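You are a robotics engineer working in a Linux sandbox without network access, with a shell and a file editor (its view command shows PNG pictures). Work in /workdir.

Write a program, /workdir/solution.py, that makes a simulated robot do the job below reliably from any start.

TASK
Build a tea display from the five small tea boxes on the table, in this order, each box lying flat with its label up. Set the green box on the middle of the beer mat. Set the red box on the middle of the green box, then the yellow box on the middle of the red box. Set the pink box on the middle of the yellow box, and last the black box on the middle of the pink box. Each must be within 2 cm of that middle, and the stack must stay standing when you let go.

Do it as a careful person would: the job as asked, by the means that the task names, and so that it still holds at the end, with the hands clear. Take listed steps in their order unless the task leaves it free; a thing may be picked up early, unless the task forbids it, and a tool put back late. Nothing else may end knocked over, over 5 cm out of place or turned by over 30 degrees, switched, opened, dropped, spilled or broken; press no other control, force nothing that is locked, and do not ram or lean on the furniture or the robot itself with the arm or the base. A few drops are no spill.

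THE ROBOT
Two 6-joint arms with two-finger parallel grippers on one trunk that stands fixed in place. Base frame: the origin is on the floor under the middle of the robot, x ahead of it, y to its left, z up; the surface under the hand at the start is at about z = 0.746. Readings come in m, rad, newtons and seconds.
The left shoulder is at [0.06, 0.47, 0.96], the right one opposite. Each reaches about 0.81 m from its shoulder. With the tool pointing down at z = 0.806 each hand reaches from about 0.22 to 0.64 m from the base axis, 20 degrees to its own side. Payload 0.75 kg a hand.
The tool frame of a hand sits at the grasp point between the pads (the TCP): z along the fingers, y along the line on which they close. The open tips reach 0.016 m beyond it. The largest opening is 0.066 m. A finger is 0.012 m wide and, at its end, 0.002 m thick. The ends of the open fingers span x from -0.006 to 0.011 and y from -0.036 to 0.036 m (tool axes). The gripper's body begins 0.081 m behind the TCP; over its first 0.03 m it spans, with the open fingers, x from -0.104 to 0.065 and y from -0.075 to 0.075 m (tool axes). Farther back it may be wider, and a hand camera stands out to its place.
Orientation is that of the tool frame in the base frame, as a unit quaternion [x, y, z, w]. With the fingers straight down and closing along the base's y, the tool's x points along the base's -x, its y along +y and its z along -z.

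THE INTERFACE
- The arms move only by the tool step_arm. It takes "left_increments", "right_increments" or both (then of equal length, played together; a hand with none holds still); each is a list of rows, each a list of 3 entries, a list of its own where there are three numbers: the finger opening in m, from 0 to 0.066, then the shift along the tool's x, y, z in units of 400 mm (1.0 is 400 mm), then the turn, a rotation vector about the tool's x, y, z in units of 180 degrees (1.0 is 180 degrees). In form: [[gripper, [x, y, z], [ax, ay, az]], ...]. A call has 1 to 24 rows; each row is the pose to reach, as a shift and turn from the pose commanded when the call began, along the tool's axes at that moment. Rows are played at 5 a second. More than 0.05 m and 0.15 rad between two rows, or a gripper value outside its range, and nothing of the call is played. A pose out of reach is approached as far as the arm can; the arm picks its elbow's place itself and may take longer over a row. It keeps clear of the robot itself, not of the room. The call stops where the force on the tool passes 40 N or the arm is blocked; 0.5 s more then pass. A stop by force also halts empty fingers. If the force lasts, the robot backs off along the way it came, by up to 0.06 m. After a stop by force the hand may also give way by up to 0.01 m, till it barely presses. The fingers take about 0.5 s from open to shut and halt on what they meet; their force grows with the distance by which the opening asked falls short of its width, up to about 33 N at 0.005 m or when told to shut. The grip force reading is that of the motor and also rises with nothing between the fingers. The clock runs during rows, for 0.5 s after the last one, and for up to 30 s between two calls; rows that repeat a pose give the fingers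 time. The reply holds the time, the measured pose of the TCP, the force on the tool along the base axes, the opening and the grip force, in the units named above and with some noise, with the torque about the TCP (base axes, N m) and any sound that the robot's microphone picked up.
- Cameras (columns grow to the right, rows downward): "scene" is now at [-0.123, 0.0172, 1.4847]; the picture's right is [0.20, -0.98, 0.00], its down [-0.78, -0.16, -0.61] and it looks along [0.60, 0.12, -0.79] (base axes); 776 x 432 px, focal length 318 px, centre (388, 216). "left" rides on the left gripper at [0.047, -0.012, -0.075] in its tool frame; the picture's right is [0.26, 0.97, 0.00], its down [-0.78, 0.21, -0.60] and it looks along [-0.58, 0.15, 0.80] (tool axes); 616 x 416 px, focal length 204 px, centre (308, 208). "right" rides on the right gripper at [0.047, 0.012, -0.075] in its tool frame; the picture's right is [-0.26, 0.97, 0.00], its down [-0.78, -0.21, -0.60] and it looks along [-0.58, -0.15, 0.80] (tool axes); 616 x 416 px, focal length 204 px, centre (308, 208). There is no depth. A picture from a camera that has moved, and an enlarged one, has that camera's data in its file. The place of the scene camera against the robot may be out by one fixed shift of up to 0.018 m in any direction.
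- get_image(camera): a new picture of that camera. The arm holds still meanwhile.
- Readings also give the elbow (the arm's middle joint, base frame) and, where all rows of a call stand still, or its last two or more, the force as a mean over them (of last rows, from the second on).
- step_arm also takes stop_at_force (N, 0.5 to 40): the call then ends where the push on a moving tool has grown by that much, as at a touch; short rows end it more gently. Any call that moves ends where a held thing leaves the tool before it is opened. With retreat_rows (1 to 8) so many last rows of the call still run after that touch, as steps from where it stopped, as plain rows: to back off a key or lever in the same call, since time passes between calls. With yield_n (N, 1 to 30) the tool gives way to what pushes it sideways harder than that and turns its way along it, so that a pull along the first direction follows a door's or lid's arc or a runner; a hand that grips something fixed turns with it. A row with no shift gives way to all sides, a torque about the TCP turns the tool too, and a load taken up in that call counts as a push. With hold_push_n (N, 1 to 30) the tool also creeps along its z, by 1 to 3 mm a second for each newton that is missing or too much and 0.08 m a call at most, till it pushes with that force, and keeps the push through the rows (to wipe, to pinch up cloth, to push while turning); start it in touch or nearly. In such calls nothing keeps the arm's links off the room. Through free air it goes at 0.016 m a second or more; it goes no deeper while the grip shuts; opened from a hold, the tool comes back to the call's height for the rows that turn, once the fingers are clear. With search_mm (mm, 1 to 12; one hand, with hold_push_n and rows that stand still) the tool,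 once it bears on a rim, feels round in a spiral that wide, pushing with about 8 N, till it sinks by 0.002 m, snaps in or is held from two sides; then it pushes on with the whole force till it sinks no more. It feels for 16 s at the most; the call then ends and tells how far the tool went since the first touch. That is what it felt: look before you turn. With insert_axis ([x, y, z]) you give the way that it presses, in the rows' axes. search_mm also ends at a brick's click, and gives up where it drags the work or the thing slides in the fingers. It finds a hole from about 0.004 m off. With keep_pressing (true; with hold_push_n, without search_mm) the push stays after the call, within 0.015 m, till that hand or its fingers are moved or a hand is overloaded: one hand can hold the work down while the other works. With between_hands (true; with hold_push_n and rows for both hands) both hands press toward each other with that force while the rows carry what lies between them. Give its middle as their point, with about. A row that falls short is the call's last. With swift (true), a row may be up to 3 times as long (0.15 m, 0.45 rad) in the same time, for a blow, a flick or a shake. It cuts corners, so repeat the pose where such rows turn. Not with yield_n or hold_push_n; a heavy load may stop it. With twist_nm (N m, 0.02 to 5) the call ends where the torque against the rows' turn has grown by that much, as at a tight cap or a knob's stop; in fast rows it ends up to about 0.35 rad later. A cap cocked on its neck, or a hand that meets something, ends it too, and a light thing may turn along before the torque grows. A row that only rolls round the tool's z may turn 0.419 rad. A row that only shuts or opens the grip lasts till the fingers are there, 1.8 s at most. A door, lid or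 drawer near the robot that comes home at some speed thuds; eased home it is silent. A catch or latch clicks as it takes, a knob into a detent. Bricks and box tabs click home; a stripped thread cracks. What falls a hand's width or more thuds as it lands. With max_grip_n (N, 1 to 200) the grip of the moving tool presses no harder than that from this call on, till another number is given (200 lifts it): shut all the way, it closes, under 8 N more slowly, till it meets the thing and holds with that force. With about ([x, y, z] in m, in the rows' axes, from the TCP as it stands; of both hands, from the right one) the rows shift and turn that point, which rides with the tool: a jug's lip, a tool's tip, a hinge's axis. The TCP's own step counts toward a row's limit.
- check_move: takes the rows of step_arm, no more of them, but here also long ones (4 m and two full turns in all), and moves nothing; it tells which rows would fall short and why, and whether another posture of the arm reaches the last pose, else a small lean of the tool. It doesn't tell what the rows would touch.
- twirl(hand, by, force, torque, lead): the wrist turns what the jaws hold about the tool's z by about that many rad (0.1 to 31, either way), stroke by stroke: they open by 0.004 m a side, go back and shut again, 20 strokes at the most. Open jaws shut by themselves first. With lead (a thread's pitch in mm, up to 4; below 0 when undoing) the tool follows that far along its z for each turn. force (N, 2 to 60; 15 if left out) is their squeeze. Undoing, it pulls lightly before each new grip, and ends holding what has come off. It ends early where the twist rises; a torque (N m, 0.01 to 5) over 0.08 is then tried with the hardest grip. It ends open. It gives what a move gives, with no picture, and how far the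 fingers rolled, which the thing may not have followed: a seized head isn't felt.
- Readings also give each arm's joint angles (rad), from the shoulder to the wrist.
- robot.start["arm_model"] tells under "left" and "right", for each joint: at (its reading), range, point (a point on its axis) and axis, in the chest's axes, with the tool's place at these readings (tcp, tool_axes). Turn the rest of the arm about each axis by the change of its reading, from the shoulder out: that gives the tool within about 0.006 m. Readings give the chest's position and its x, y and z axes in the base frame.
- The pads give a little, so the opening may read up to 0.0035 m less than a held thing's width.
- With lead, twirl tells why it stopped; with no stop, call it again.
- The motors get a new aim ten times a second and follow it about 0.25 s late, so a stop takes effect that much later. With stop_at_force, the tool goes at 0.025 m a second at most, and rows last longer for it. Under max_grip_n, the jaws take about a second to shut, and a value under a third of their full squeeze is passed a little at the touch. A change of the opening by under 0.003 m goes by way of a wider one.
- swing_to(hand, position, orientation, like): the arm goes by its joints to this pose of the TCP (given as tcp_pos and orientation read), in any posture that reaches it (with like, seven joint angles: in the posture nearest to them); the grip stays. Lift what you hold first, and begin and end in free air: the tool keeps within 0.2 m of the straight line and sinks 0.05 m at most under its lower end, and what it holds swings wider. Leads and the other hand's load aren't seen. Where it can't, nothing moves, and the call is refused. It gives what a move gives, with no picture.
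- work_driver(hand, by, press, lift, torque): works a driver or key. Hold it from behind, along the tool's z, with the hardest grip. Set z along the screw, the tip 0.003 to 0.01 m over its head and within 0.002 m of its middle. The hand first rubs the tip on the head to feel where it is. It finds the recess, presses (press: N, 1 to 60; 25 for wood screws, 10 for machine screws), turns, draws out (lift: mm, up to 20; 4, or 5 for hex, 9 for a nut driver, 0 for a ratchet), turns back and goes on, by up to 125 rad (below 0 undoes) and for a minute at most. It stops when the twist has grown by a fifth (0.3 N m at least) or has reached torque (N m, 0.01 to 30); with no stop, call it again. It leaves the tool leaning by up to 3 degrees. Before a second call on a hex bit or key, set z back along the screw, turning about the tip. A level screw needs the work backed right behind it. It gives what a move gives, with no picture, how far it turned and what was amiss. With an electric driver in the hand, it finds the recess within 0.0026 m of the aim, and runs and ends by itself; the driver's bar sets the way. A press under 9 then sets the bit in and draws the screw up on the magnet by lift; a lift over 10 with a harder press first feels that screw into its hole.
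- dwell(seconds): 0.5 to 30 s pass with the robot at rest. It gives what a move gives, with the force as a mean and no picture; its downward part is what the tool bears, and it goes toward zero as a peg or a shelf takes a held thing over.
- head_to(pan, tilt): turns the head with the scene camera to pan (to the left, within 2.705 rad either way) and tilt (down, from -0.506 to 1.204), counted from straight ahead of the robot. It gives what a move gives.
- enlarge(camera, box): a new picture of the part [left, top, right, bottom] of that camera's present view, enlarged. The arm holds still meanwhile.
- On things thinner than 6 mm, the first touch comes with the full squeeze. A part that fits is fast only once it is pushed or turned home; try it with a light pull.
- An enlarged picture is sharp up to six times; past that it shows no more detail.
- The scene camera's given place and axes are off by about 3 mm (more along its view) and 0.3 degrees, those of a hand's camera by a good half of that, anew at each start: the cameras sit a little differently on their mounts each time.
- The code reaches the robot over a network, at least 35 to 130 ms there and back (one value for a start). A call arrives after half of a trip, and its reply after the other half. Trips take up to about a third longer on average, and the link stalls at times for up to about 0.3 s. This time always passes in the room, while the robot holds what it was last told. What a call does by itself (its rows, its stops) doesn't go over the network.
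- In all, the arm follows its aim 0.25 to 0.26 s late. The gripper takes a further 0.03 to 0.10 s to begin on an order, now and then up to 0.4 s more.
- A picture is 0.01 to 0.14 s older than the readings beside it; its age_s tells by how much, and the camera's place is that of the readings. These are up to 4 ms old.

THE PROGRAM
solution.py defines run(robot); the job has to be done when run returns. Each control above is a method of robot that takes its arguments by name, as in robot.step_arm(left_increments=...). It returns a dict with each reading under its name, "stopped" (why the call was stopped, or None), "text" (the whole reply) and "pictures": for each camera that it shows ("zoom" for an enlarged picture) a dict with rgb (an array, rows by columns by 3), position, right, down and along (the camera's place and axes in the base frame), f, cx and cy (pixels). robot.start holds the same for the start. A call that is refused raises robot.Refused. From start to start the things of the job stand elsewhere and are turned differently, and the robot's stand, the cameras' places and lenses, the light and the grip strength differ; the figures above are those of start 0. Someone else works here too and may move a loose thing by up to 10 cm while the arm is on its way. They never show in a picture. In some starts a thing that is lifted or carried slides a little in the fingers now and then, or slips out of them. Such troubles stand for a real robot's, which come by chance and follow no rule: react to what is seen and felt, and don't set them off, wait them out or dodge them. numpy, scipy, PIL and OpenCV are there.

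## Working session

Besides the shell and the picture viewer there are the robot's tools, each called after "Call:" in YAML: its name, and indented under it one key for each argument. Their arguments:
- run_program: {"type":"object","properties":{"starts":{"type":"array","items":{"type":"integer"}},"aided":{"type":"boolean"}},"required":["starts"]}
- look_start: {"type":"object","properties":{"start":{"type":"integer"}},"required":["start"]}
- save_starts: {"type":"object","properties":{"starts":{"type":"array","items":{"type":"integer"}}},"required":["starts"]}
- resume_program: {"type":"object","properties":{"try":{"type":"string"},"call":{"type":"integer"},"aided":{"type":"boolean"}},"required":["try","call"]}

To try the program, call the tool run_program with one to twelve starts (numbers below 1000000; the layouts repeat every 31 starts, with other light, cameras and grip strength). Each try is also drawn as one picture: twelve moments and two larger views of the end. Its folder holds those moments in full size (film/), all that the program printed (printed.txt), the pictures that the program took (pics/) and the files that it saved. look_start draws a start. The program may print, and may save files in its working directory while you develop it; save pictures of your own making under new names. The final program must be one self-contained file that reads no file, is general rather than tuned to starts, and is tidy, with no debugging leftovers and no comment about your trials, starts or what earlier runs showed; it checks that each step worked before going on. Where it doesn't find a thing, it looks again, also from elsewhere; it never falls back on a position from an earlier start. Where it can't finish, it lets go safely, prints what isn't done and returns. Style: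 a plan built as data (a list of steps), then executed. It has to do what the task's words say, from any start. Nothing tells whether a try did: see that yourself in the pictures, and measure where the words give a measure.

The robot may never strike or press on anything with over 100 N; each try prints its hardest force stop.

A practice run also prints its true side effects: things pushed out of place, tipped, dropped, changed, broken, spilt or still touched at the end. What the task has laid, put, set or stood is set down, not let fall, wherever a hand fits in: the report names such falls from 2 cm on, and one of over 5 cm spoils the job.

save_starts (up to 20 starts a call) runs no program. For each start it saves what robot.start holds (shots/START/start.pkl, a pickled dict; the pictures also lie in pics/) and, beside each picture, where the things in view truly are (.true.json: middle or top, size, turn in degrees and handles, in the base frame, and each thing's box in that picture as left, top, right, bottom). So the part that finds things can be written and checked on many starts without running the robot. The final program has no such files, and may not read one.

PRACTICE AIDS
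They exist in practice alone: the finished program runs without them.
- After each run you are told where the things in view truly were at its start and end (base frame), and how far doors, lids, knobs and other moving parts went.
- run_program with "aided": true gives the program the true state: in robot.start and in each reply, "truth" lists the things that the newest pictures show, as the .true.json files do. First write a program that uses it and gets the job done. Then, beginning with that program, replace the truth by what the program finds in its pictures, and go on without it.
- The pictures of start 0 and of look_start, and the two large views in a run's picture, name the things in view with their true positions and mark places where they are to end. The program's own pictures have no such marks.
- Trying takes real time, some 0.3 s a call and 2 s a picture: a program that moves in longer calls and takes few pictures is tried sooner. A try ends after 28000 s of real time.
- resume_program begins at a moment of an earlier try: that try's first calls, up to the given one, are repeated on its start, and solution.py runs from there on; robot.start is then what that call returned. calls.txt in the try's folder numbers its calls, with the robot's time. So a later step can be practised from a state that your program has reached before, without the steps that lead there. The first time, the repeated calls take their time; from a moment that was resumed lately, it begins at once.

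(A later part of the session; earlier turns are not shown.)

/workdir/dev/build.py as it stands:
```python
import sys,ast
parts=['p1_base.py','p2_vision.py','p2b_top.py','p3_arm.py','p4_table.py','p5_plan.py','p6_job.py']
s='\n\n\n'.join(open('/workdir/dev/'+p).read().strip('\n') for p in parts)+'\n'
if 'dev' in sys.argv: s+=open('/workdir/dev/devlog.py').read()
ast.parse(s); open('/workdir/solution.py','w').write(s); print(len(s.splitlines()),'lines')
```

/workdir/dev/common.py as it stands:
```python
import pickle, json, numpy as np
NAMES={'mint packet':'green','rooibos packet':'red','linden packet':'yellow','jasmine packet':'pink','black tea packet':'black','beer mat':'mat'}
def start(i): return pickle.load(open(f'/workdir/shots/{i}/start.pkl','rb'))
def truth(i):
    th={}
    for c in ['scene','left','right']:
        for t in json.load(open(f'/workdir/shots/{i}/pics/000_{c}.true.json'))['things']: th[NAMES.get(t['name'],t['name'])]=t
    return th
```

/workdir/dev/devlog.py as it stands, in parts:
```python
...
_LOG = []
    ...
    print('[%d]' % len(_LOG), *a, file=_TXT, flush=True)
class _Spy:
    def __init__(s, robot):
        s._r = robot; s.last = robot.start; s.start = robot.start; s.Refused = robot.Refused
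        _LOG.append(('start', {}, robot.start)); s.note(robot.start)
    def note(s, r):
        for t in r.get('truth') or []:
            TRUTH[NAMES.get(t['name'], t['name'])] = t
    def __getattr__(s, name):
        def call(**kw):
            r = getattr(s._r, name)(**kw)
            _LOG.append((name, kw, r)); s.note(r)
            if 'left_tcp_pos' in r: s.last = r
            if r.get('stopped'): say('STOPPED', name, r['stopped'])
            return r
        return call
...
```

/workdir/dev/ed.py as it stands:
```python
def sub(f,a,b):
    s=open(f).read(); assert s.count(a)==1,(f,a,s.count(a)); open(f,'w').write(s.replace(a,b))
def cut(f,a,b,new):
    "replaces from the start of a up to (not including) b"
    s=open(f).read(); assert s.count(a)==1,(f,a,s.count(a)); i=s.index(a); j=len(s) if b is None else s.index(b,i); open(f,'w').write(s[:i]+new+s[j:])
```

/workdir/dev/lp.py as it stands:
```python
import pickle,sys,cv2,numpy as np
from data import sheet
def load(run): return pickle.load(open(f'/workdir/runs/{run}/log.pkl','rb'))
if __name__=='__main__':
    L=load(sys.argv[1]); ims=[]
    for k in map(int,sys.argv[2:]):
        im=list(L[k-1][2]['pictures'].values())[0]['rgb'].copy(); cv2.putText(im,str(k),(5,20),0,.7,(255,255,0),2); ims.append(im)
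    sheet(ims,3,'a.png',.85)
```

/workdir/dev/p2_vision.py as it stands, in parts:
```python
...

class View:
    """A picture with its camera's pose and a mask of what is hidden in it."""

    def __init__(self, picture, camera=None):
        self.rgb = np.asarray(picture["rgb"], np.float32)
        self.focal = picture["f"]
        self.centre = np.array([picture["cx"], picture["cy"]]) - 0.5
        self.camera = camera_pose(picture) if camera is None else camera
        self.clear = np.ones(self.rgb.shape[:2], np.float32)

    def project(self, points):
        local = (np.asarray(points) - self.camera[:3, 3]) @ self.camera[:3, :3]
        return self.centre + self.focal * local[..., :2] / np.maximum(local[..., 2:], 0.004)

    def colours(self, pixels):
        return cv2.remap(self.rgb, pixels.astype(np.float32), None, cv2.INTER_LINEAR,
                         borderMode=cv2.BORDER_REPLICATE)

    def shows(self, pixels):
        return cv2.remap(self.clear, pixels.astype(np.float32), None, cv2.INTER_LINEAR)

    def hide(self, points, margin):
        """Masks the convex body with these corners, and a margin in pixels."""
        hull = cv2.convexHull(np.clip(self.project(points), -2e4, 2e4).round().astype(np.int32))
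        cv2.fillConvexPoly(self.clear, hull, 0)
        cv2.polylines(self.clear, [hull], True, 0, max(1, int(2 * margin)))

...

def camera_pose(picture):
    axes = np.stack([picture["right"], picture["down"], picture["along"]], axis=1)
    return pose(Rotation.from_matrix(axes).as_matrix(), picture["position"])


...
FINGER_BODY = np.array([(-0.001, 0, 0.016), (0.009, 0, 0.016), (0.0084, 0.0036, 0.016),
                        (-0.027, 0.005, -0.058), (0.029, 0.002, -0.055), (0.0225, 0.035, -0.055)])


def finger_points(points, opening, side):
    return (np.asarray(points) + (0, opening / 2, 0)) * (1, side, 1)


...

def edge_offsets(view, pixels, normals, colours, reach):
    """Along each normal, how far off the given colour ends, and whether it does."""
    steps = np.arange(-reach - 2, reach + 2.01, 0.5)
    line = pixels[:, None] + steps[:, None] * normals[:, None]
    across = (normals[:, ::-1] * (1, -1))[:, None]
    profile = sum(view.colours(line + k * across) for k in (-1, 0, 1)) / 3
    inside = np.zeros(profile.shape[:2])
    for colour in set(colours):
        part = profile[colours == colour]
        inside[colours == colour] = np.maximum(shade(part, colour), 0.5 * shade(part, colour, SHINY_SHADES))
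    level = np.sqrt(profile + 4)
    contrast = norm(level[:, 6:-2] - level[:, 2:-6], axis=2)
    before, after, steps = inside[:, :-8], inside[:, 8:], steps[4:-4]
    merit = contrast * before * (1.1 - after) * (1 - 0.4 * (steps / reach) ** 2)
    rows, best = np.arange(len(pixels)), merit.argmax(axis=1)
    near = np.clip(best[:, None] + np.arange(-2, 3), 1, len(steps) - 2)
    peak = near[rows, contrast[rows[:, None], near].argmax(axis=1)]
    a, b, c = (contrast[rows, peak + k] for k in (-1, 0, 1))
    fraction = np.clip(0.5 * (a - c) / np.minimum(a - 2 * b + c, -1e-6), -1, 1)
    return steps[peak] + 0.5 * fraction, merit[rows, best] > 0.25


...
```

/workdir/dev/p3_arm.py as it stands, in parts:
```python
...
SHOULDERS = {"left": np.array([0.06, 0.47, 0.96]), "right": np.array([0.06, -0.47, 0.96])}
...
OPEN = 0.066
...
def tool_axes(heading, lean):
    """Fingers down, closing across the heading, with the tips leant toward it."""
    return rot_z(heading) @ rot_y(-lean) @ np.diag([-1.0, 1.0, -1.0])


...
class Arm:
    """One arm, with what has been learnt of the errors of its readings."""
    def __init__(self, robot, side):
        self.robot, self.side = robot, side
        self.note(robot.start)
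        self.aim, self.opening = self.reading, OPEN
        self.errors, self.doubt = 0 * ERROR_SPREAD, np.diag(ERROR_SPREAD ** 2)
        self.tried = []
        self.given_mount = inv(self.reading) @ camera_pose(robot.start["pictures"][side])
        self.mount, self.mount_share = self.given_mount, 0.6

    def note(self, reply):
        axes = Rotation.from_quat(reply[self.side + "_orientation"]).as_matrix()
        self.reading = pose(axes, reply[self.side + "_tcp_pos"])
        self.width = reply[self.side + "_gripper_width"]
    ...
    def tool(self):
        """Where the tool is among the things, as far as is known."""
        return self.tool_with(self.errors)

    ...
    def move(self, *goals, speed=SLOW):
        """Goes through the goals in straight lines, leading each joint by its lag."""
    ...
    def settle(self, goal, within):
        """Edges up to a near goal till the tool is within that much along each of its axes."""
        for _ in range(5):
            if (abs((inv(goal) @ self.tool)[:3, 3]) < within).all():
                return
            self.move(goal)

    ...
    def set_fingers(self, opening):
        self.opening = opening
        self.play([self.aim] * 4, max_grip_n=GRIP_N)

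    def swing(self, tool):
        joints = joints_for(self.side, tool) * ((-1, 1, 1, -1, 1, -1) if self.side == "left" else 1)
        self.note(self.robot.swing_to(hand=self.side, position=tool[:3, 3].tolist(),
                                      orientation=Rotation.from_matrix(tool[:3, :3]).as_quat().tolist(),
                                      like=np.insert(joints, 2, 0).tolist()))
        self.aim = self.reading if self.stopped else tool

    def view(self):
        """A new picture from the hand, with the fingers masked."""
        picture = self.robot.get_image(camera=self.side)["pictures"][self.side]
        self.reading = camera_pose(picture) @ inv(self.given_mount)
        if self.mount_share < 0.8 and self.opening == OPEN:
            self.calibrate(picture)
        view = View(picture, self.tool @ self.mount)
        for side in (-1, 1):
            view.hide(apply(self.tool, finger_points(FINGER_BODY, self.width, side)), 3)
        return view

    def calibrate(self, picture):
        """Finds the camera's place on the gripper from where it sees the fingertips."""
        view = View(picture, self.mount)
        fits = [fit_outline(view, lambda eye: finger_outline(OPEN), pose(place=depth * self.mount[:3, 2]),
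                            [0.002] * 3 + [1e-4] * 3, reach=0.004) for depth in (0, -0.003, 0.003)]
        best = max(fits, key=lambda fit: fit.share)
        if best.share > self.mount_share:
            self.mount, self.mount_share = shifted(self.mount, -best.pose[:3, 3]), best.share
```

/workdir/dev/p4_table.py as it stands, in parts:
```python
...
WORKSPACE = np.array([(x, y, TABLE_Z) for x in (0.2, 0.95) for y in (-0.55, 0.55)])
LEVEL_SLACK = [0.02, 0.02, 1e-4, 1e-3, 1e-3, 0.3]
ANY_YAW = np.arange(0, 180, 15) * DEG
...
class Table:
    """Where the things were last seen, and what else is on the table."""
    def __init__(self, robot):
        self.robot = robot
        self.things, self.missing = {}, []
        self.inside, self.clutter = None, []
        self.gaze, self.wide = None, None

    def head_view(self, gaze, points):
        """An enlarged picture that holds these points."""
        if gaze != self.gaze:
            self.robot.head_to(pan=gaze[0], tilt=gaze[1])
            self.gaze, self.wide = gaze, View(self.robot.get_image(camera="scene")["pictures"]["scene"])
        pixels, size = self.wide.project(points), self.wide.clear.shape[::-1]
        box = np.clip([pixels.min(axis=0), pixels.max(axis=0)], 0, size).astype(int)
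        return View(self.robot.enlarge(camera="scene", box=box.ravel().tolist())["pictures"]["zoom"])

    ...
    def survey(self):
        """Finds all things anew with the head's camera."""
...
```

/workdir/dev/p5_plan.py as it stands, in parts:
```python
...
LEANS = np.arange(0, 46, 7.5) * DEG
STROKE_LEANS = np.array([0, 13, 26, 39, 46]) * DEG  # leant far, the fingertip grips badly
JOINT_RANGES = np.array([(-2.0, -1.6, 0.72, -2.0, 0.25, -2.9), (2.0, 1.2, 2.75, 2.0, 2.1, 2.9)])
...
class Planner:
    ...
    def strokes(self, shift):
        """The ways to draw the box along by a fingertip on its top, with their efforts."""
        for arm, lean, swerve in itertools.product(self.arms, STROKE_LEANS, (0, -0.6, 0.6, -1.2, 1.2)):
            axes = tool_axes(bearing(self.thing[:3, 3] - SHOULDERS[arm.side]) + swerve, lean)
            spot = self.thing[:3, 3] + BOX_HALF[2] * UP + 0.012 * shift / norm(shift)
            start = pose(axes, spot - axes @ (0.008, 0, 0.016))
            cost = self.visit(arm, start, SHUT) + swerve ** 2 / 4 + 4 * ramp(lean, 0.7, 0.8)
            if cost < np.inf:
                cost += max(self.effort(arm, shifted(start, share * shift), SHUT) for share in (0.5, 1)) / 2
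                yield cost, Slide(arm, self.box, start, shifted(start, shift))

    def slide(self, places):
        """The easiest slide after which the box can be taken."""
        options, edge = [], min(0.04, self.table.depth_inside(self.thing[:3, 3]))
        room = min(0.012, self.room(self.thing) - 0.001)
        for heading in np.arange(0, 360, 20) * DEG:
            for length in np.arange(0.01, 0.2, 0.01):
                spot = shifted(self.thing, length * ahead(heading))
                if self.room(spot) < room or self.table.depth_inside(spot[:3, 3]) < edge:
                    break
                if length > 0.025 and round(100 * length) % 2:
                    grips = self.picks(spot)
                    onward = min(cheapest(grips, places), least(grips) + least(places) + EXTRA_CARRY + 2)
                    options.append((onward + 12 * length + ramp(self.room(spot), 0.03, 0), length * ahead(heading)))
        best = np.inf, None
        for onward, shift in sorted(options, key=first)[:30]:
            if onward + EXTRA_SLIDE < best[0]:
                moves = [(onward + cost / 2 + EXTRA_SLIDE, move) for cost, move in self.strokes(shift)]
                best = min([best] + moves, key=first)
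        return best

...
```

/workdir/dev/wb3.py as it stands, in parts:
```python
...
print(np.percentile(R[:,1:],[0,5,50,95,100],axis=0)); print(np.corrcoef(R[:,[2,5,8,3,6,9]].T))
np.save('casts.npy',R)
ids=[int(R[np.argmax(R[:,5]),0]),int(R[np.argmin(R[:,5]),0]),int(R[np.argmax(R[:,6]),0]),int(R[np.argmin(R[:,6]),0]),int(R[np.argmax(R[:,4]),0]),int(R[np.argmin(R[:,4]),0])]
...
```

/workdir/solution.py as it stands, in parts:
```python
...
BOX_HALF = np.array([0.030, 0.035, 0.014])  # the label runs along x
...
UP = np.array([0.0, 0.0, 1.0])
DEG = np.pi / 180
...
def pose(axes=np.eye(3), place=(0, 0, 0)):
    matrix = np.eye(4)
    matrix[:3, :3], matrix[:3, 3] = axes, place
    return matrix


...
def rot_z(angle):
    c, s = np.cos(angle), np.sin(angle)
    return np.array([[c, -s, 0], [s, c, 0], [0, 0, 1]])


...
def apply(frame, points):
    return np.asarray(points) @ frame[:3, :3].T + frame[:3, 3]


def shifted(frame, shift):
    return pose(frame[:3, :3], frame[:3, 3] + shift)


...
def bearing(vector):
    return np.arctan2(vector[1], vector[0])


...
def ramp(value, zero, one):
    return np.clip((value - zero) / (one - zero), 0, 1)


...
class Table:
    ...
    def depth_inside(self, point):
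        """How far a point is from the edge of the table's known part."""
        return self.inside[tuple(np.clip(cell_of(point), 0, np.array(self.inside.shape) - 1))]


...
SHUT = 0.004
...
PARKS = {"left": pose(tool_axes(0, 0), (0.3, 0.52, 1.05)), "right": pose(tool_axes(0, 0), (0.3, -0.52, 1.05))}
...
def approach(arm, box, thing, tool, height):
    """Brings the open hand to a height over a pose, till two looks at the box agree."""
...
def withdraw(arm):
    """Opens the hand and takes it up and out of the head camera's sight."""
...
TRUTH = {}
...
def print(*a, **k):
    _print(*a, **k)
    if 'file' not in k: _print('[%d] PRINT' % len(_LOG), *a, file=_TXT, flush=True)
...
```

```bash
cd /workdir/dev && sed -n '/^\[115\] SLIDE/,/^\[131\] SLIDE/p;/^\[162\] SLIDE/,+14p' ../runs/012_start17/dev.txt | grep -v -E "SURVEY|TRUTH" | cut -c1-200; echo; sed -n '/^\[6\] SLIDE/,+28p' ../runs/012_start18/dev.txt | grep -v -E "SURVEY|TRUTH" | cut -c1-200
```

```text
[115] SLIDE black left lean 46 [-0.075  0.13   0.   ]
[116]   move l t 189.8 [0.608 0.11  0.96 ] err mm [1.2 0.4 0.4] deg [-0.   0.2  0.2] dz -1.1 elbow 0.88 lag [ 4 10 10  6  3 -2] F [-26  11  -4] w 0.0659
[117]   move l t 191.6 [0.61  0.109 0.874] err mm [-2.   0.9 -1.7] deg [-0.3 -0.   0.4] dz 2.6 elbow 1.00 lag [ 3  5  1 12  3 -3] F [ 6 -1  6] w 0.0659
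[118]    sight black share 1.00 vis 0.93 off [ 1.3  0.9 -0.1] turn [-0.  -0.3  0.5]
[119]   move l t 195.0 [0.622 0.076 0.813] err mm [ 4.8 -1.2  2.3] deg [ 0.2  0.5 -0. ] dz -5.0 elbow 0.79 lag [ 4  9 16 -1  5  7] F [-26  13   5] w 0.0659
[120]    sight black share 1.00 vis 1.00 off [-0.6  0.5  1.3] turn [-0.1 -0.1  0.1]
[121]   move l t 196.1 [0.622 0.076 0.803] err mm [-1.1  0.2  1.5] deg [-0.1  0.   0.4] dz -0.2 elbow 0.78 lag [ 3 11 11 10  5 -7] F [-20  11   5] w 0.0659
[122]    sight black share 1.00 vis 0.99 off [0.  0.  0.4] turn [-0.1 -0.2 -0. ]
[124]   move l t 201.4 [0.622 0.076 0.796] err mm [2.9 1.  1.5] deg [-0.  -0.  -0.7] dz -3.1 elbow 0.79 lag [-1 15  4 -3  1  4] F [-26  12   5] w 0.0033
[125]   move l t 202.6 [0.622 0.076 0.786] err mm [-5.8  1.9 -3.6] deg [-0.2 -0.5 -0. ] dz 6.6 elbow 0.77 lag [  4   4   1   2   8 -10] F [-22  12  10] w 0.0033
[127]   move l t 209.2 [0.547 0.206 0.786] err mm [0.9 0.8 1.2] deg [-0.1  0.1  0.5] dz -1.4 elbow 1.60 lag [-4 50 -5  4 -4 -2] F [ 17  -5 -10] w 0.0033
[128]   move l t 211.2 [0.548 0.206 0.819] err mm [ 0.6 -0.1 -1. ] deg [-0.   0.2  0.1] dz 0.3 elbow 1.61 lag [-3 46 -3  2 -3  3] F [16 -5 -8] w 0.0033
[129]   move l t 213.6 [0.548 0.206 0.96 ] err mm [ 2.6 -1.7  0.5] deg [ 0.2  0.5 -0.2] dz -2.2 elbow 1.50 lag [ 2 42 17  5 -2 -3] F [ -2   0 -10] w 0.0657
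[131] SLIDE black left lean 46 [-0.075  0.13   0.   ]
[162] SLIDE black left lean 39 [-0.065  0.113  0.   ]
[163]   move l t 280.6 [0.595 0.119 0.96 ] err mm [0.9 0.7 0.1] deg [-0.2  0.2  0. ] dz -0.7 elbow 0.90 lag [ 3  8 12  8  0 -5] F [-26  11  -5] w 0.066
[164]   move l t 282.4 [0.607 0.113 0.876] err mm [-1.5 -0.8 -0.4] deg [ 0.3 -0.1  0.1] dz 1.2 elbow 0.92 lag [ 2 11  2  7 13 -5] F [-18   8   2] w 0.066
[165]    sight black share 1.00 vis 0.98 off [ 0.2 -0.7 -1.2] turn [-0.  -0.2  0.2]
[166]   move l t 285.7 [0.617 0.085 0.813] err mm [0.3 1.  0.7] deg [-0.4 -0.2 -0.1] dz -0.8 elbow 0.75 lag [ 3  8 17 -4  2  5] F [-27  15   5] w 0.066
[167]    sight black share 0.96 vis 1.00 off [-0.3  0.5  0.9] turn [-0. -0.  0.]
[168]   move l t 286.9 [0.617 0.085 0.803] err mm [-3.7  0.8 -1. ] deg [-0.4 -0.3  0.5] dz 3.1 elbow 0.74 lag [ 2  7 10  5  0 -1] F [-12   7   4] w 0.066
[169]    sight black share 0.99 vis 0.99 off [-0.1  0.3  0.2] turn [-0.  -0.  -0.1]
[171]   move l t 292.4 [0.617 0.085 0.796] err mm [-0.9  1.4 -0.6] deg [-0.4 -0.1  0.3] dz 1.0 elbow 0.75 lag [-3  8  3  4 -1  0] F [ 6 -4  4] w 0.0046
[172]   move l t 293.6 [0.617 0.085 0.786] err mm [-5.4  1.9 -4.3] deg [-0.2 -0.3  0.1] dz 6.7 elbow 0.73 lag [ -3   4  -3   9  13 -11] F [-25  12  10] w 0.0043
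[173]   move l t 298.8 [0.552 0.198 0.786] err mm [-6.2  3.1 -3.8] deg [-1.  -0.8  0.5] dz 6.9 elbow 1.52 lag [-4 35 -3 -7  1  5] F [11 -5 -3] w 0.0043
[174]   move l t 300.7 [0.556 0.196 0.828] err mm [3.9 0.3 0.3] deg [0.1 0.3 0.2] dz -2.7 elbow 1.52 lag [ 0 47 10 -4  0 13] F [ 3 -1 -9] w 0.0043
[175]   move l t 303.1 [0.556 0.196 0.96 ] err mm [ 0.1  0.5 -0.2] deg [-0.3  0.3 -0.3] dz 0.0 elbow 1.39 lag [ 1 44 15  5 -4 -1] F [-2  2 -9] w 0.0655

[6] SLIDE green right lean 39 [-0.035 -0.061  0.   ]
[7]   move r t 11.1 [ 0.626 -0.145  0.96 ] err mm [ 5.3  2.9 -0.2] deg [ 0.1  0.3 -0.1] dz -3.2 elbow 1.09 lag [ 1 -5 41 -4 -8 11] F [-21 -12  -2] w 0.0662
[8]   move r t 13.1 [ 0.626 -0.145  0.876] err mm [ 3.9 -0.7  4.3] deg [-0.1  0.4 -0.4] dz -5.8 elbow 1.19 lag [ 1  6  3  1  4 -2] F [4 4 6] w 0.0662
[9]    sight green share 0.94 vis 1.00 off [-4.8  9.1 11.6] turn [ 2.7 -0.6 -4.1]
[10]   move r t 16.0 [ 0.652 -0.129  0.813] err mm [4.  0.7 2.2] deg [-0.2  0.5 -0.1] dz -4.2 elbow 1.07 lag [ -3  11  10   9   5 -11] F [-18 -12   4] w 0.0662
[11]    sight green share 0.88 vis 1.00 off [ 0.3 -1.6 -2.8] turn [2.3 0.2 0.6]
[12]   move r t 17.3 [ 0.652 -0.129  0.803] err mm [-2.6  0.1 -0.9] deg [ 0.1 -0.4  0. ] dz 2.3 elbow 1.08 lag [ 4  9  1 -7  3  9] F [4 3 5] w 0.0662
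[13]    sight green share 1.00 vis 0.99 off [ 0.1 -0.6  0.4] turn [1.1 0.  0. ]
[15]   move r t 21.4 [ 0.652 -0.129  0.796] err mm [-0.2  1.2  0.2] deg [0.  0.1 0.1] dz 0.0 elbow 1.09 lag [ 2 11  9 -6  8 10] F [-17  -8   4] w 0.0046
[16]   move r t 22.6 [ 0.652 -0.129  0.786] err mm [-7.   0.2 -4.3] deg [-0.2 -0.9  0. ] dz 7.7 elbow 1.09 lag [2 0 3 3 5 1] F [-1 -1  7] w 0.0046
[17]   move r t 25.9 [ 0.617 -0.19   0.786] err mm [-0.8 -0.3  0.4] deg [-0.1 -0.2  0. ] dz 0.2 elbow 1.46 lag [  2  51   0  14   4 -13] F [19  9 -9] w 0.0046
[18]   move r t 27.9 [ 0.618 -0.19   0.822] err mm [ 1.9 -1.4  1. ] deg [ 0.3  0.1 -0.1] dz -2.0 elbow 1.47 lag [ 1 52  5 -4 -3  1] F [  5   3 -10] w 0.0046
[19]   move r t 30.3 [ 0.618 -0.19   0.96 ] err mm [ 0.8 -2.4  1. ] deg [0.4 0.3 0.1] dz -1.3 elbow 1.32 lag [ 0 53  7 -8  3  5] F [-2  0 -9] w 0.066
[21] SLIDE green right lean 39 [-0.038 -0.032  0.   ]
[22]   move r t 36.5 [ 0.63  -0.169  0.96 ] err mm [1.7 0.5 2. ] deg [ 0.3  0.4 -0.1] dz -2.6 elbow 1.01 lag [  0   8  17 -11  -6   7] F [-25  -9  -4] w 0.066
[23]   move r t 38.3 [ 0.63  -0.169  0.876] err mm [-2.6 -2.9 -2.4] deg [ 0.  -0.3 -0.3] dz 3.5 elbow 1.12 lag [ -1  11 -13 -12  15   4] F [2 0 6] w 0.066
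[24]    sight green share 0.89 vis 1.00 off [ 3.8 -1.5  0.7] turn [-0.5 -1.1 -0.5]
[25]   move r t 41.6 [ 0.643 -0.142  0.813] err mm [-0.6  0.6 -0.2] deg [ 0.2 -0.4 -0. ] dz 0.5 elbow 1.02 lag [-2  4 20 -5  7  0] F [-22 -10   5] w 0.066
[26]    sight green share 0.98 vis 1.00 off [-0.2  1.  -0.6] turn [ 0.5 -1.  -0.2]
[27]   move r t 43.0 [ 0.643 -0.142  0.803] err mm [-0.7 -0.5 -0.5] deg [ 0.1 -0.2  0.1] dz 0.8 elbow 1.02 lag [-2  5 18 -6  3  3] F [-23 -10   5] w 0.066
[28]    sight green share 0.96 vis 1.00 off [-0.   0.1  0.1] turn [ 0.5 -0.7  0.1]
[30]   move r t 47.3 [ 0.643 -0.142  0.796] err mm [-3.9 -0.  -2.8] deg [ 0.1 -0.5 -0. ] dz 4.6 elbow 1.02 lag [-1  2  6  0  3 -1] F [5 2 5] w 0.0041
[31]   move r t 48.3 [ 0.643 -0.142  0.796] err mm [-0.   0.6  0. ] deg [-0.1 -0.1 -0.1] dz 0.0 elbow 1.02 lag [ -1   0  12   8  -1 -11] F [-3 -1  3] w 0.0041
[32]   move r t 49.5 [ 0.643 -0.142  0.786] err mm [-5.1 -0.3 -4.8] deg [ 0.2 -0.4 -0.3] dz 6.9 elbow 1.02 lag [ -1 -13  16  -3   5   2] F [-19  -9  12] w 0.0041
[33]   move r t 52.0 [ 0.605 -0.175  0.786] err mm [-7.5 -3.1 -3.5] deg [ 0.5 -0.9 -0.3] dz 7.5 elbow 1.33 lag [ 3 43 -8  4  5 -2] F [21  8 -6] w 0.0041
[34]   move r t 54.0 [ 0.609 -0.173  0.829] err mm [4.5 0.1 1.6] deg [-0.   0.6  0. ] dz -4.1 elbow 1.34 lag [ 2 52 10 -6 -1  1] F [  3   2 -10] w 0.0042
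[35]   move r t 56.4 [ 0.609 -0.173  0.96 ] err mm [-0.7 -0.  -1.3] deg [ 0.4  0.1 -0.2] dz 1.4 elbow 1.20 lag [-1 45 19 -6 -6  1] F [-3 -2 -8] w 0.0657
```

```bash
cd /workdir/dev && python3 - <<'E'
from ed import *
sub('p2_vision.py','''class View:
    """A picture with its camera's pose and a mask of what is hidden in it."""

    def __init__(self, picture, camera=None):
        self.rgb = np.asarray(picture["rgb"], np.float32)
''','''class View:
    """A picture, freed of its camera's tint, with its pose and a mask of what is hidden in it."""

    def __init__(self, picture, camera=None, tint=1):
        rgb = np.asarray(picture["rgb"], np.float32)
        self.rgb = np.where(rgb > 252, rgb, np.minimum(rgb / np.float32(tint), 255))
''')
sub('p2_vision.py','''def camera_pose(picture):''','''def tint_of(greys):
    """A camera's colour cast, by those of these colours that are nearly grey."""
    greys = greys[(np.ptp(greys, axis=1) < 0.28 * greys.max(axis=1)) & (greys[:, 1] > 25)]
    return greys.mean(axis=0) / greys.mean() if len(greys) else np.ones(3)


def camera_pose(picture):''')
sub('p3_arm.py','''        self.mount, self.mount_share = self.given_mount, 0.6
''','''        self.mount, self.mount_share = self.given_mount, 0.6
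        view = View(robot.start["pictures"][side], self.mount)
        hide_fingers(view, pose(), OPEN, 0)
        self.tint = tint_of(view.rgb[ndimage.binary_erosion(view.clear == 0, iterations=6)]) / FINGER_TINT
''')
sub('p3_arm.py','''        view = View(picture, self.tool @ self.mount)
        for side in (-1, 1):
            view.hide(apply(self.tool, finger_points(FINGER_BODY, self.width, side)), 3)
''','''        view = View(picture, self.tool @ self.mount, self.tint)
        hide_fingers(view, self.tool, self.width, 3)
''')
sub('p3_arm.py','view = View(picture, self.mount)\n        fits','view = View(picture, self.mount, self.tint)\n        fits')
sub('p2_vision.py','''(0.0225, 0.035, -0.055)])
''','''(0.0225, 0.035, -0.055)])
FINGER_TINT = np.array([1.03, 1.005, 0.965])  # grey, lit from below by the wood
''')
sub('p2_vision.py','''def edge_offsets(''','''def hide_fingers(view, tool, opening, margin):
    for side in (-1, 1):
        view.hide(apply(tool, finger_points(FINGER_BODY, opening, side)), margin)


def edge_offsets(''')
sub('p4_table.py','''        self.gaze, self.wide = None, None
''','''        self.gaze, self.wide = None, None
        view = View(robot.start["pictures"]["scene"])
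        pixels = view.project(PLATE_PATCH)
        self.tint = tint_of(view.colours(pixels)[view.shows(pixels) > 0.99])
''')
sub('p4_table.py','''box=box.ravel().tolist())["pictures"]["zoom"])''','''box=box.ravel().tolist())["pictures"]["zoom"], tint=self.tint)''')
sub('p4_table.py','''LEVEL_SLACK =''','''PLATE_PATCH = np.array([[(x, y / 100, 0.833) for x in (0.1, 0.12, 0.14)] for y in range(-20, 21)])  # plain grey
LEVEL_SLACK =''')
E
cat > exp4.py <<'E'

def _run(robot):
    arms, table = [Arm(robot, side) for side in SHOULDERS], Table(robot)
    for arm in arms: arm.swing(PARKS[arm.side])
    table.survey(); arm=arms[0]; box='green'
    home=table.things[box][:3,3].copy()
    def tr(): return np.array(TRUTH[box]['centre'][:2])
    def stroke(lean,depth,opening,roll,shift,tag):
        thing=table.things[box]; h=bearing(thing[:3,3]-SHOULDERS[arm.side])
        axes=tool_axes(h,lean*DEG)@rot_z(roll*DEG)
        tip=np.array([.008,0,.016])
        if opening==OPEN: tip[1]=.033*(1 if axes[2,1]>=0 else -1)
        start=pose(axes,thing[:3,3]+BOX_HALF[2]*UP-axes@tip)
        approach(arm,box,thing,start,0.015)
        if opening!=OPEN: arm.set_fingers(opening)
        arm.settle(shifted(start,.005*UP),.003)
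        arm.move(shifted(start,-depth*UP)); p0=tr(); t0=arm.tool[:3,3]; out=[]
        n=3 if tag else 1
        for k in range(1,n+1):
            arm.move(shifted(start,-depth*UP+shift*k/n))
            out.append('%.0f/%.0f z%.1f'%(1e3*norm(tr()-p0),1e3*norm((arm.tool[:3,3]-t0)[:2]),1e3*(arm.tool[2,3]-start[2,3])))
        if tag: print(lean,depth,opening,roll,out)
        table.things[box]=shifted(thing,np.append(tr()-p0,0))
        withdraw(arm); table.survey()
    for v in [(39,.005,SHUT,0),(46,.005,SHUT,0),(46,.012,SHUT,0),(52,.005,SHUT,0),(52,.012,SHUT,0),(52,.006,OPEN,15),(52,.006,OPEN,0),(52,.006,SHUT,30),(57,.006,OPEN,-15),(52,.006,0.0,0)]:
        out=table.things[box][:3,3]-SHOULDERS[arm.side]; out[2]=0
        try:
            stroke(*v,-.03*out/norm(out),True)
            back=home-table.things[box][:3,3]
            if norm(back)>.012: stroke(26,.005,SHUT,0,back,False)
        except Trouble as t:
            print(v,t); withdraw(arm); table.survey()
E
python3 build.py dev && cat exp4.py >> ../solution.py
```

```text
1261 lines
```

Call:
run_program:
  starts: [9]
  aided: true

```text
start 9: the program ran to its end; ended at 345 s after 216 calls; force stops 1, the hardest at 45 N; side effects: none; picture: runs/016_start9/film.png
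truly, at the start (base frame, m): mint packet middle [0.591, 0.084, 0.76], turned -91.0 degrees; beer mat middle [0.467, 0.163, 0.747], turned 60.0 degrees; rooibos packet middle [0.613, 0.311, 0.76], turned 154.0 degrees; linden packet middle [0.359, -0.04, 0.76], turned 32.0 degrees; jasmine packet middle [0.428, 0.372, 0.76], turned 86.0 degrees; black tea packet middle [0.256, 0.216, 0.76], turned 51.0 degrees
truly, at the end (base frame, m): mint packet middle [0.592, 0.084, 0.76], turned -92.0 degrees; beer mat middle [0.435, 0.165, 0.747], turned 59.0 degrees; rooibos packet middle [0.613, 0.311, 0.76], turned 154.0 degrees; linden packet middle [0.359, -0.04, 0.76], turned 32.0 degrees; jasmine packet middle [0.428, 0.372, 0.76], turned 86.0 degrees; black tea packet middle [0.256, 0.216, 0.76], turned 51.0 degrees
39 0.005 0.004 0 ['5/8 z2.0', '13/20 z1.8', '21/30 z1.8']
46 0.005 0.004 0 ['0/10 z1.6', '1/20 z1.8', '1/31 z1.8']
46 0.012 0.004 0 ['0/7 z1.9', '0/20 z1.9', '0/29 z1.5']
(52, 0.005, 0.004, 0) the left arm was stopped: stopped in row 3 (left hand): the force on the tool passed its limit at 45 N (the readings are from after the stop); the commanded pose is now the measured one
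52 0.012 0.004 0 ['0/12 z5.4', '0/22 z1.8', '0/31 z1.4']
52 0.006 0.066 15 ['0/9 z2.3', '0/21 z1.8', '0/31 z2.1']
52 0.006 0.066 0 ['0/9 z3.1', '0/20 z3.0', '0/32 z2.9']
52 0.006 0.004 30 ['0/21 z1.3', '1/13 z4.7', '1/33 z3.8']
57 0.006 0.066 -15 ['0/9 z0.7', '0/19 z0.7', '0/30 z0.8']
52 0.006 0.0 0 ['0/8 z1.2', '0/19 z0.6', '0/29 z0.4']
```

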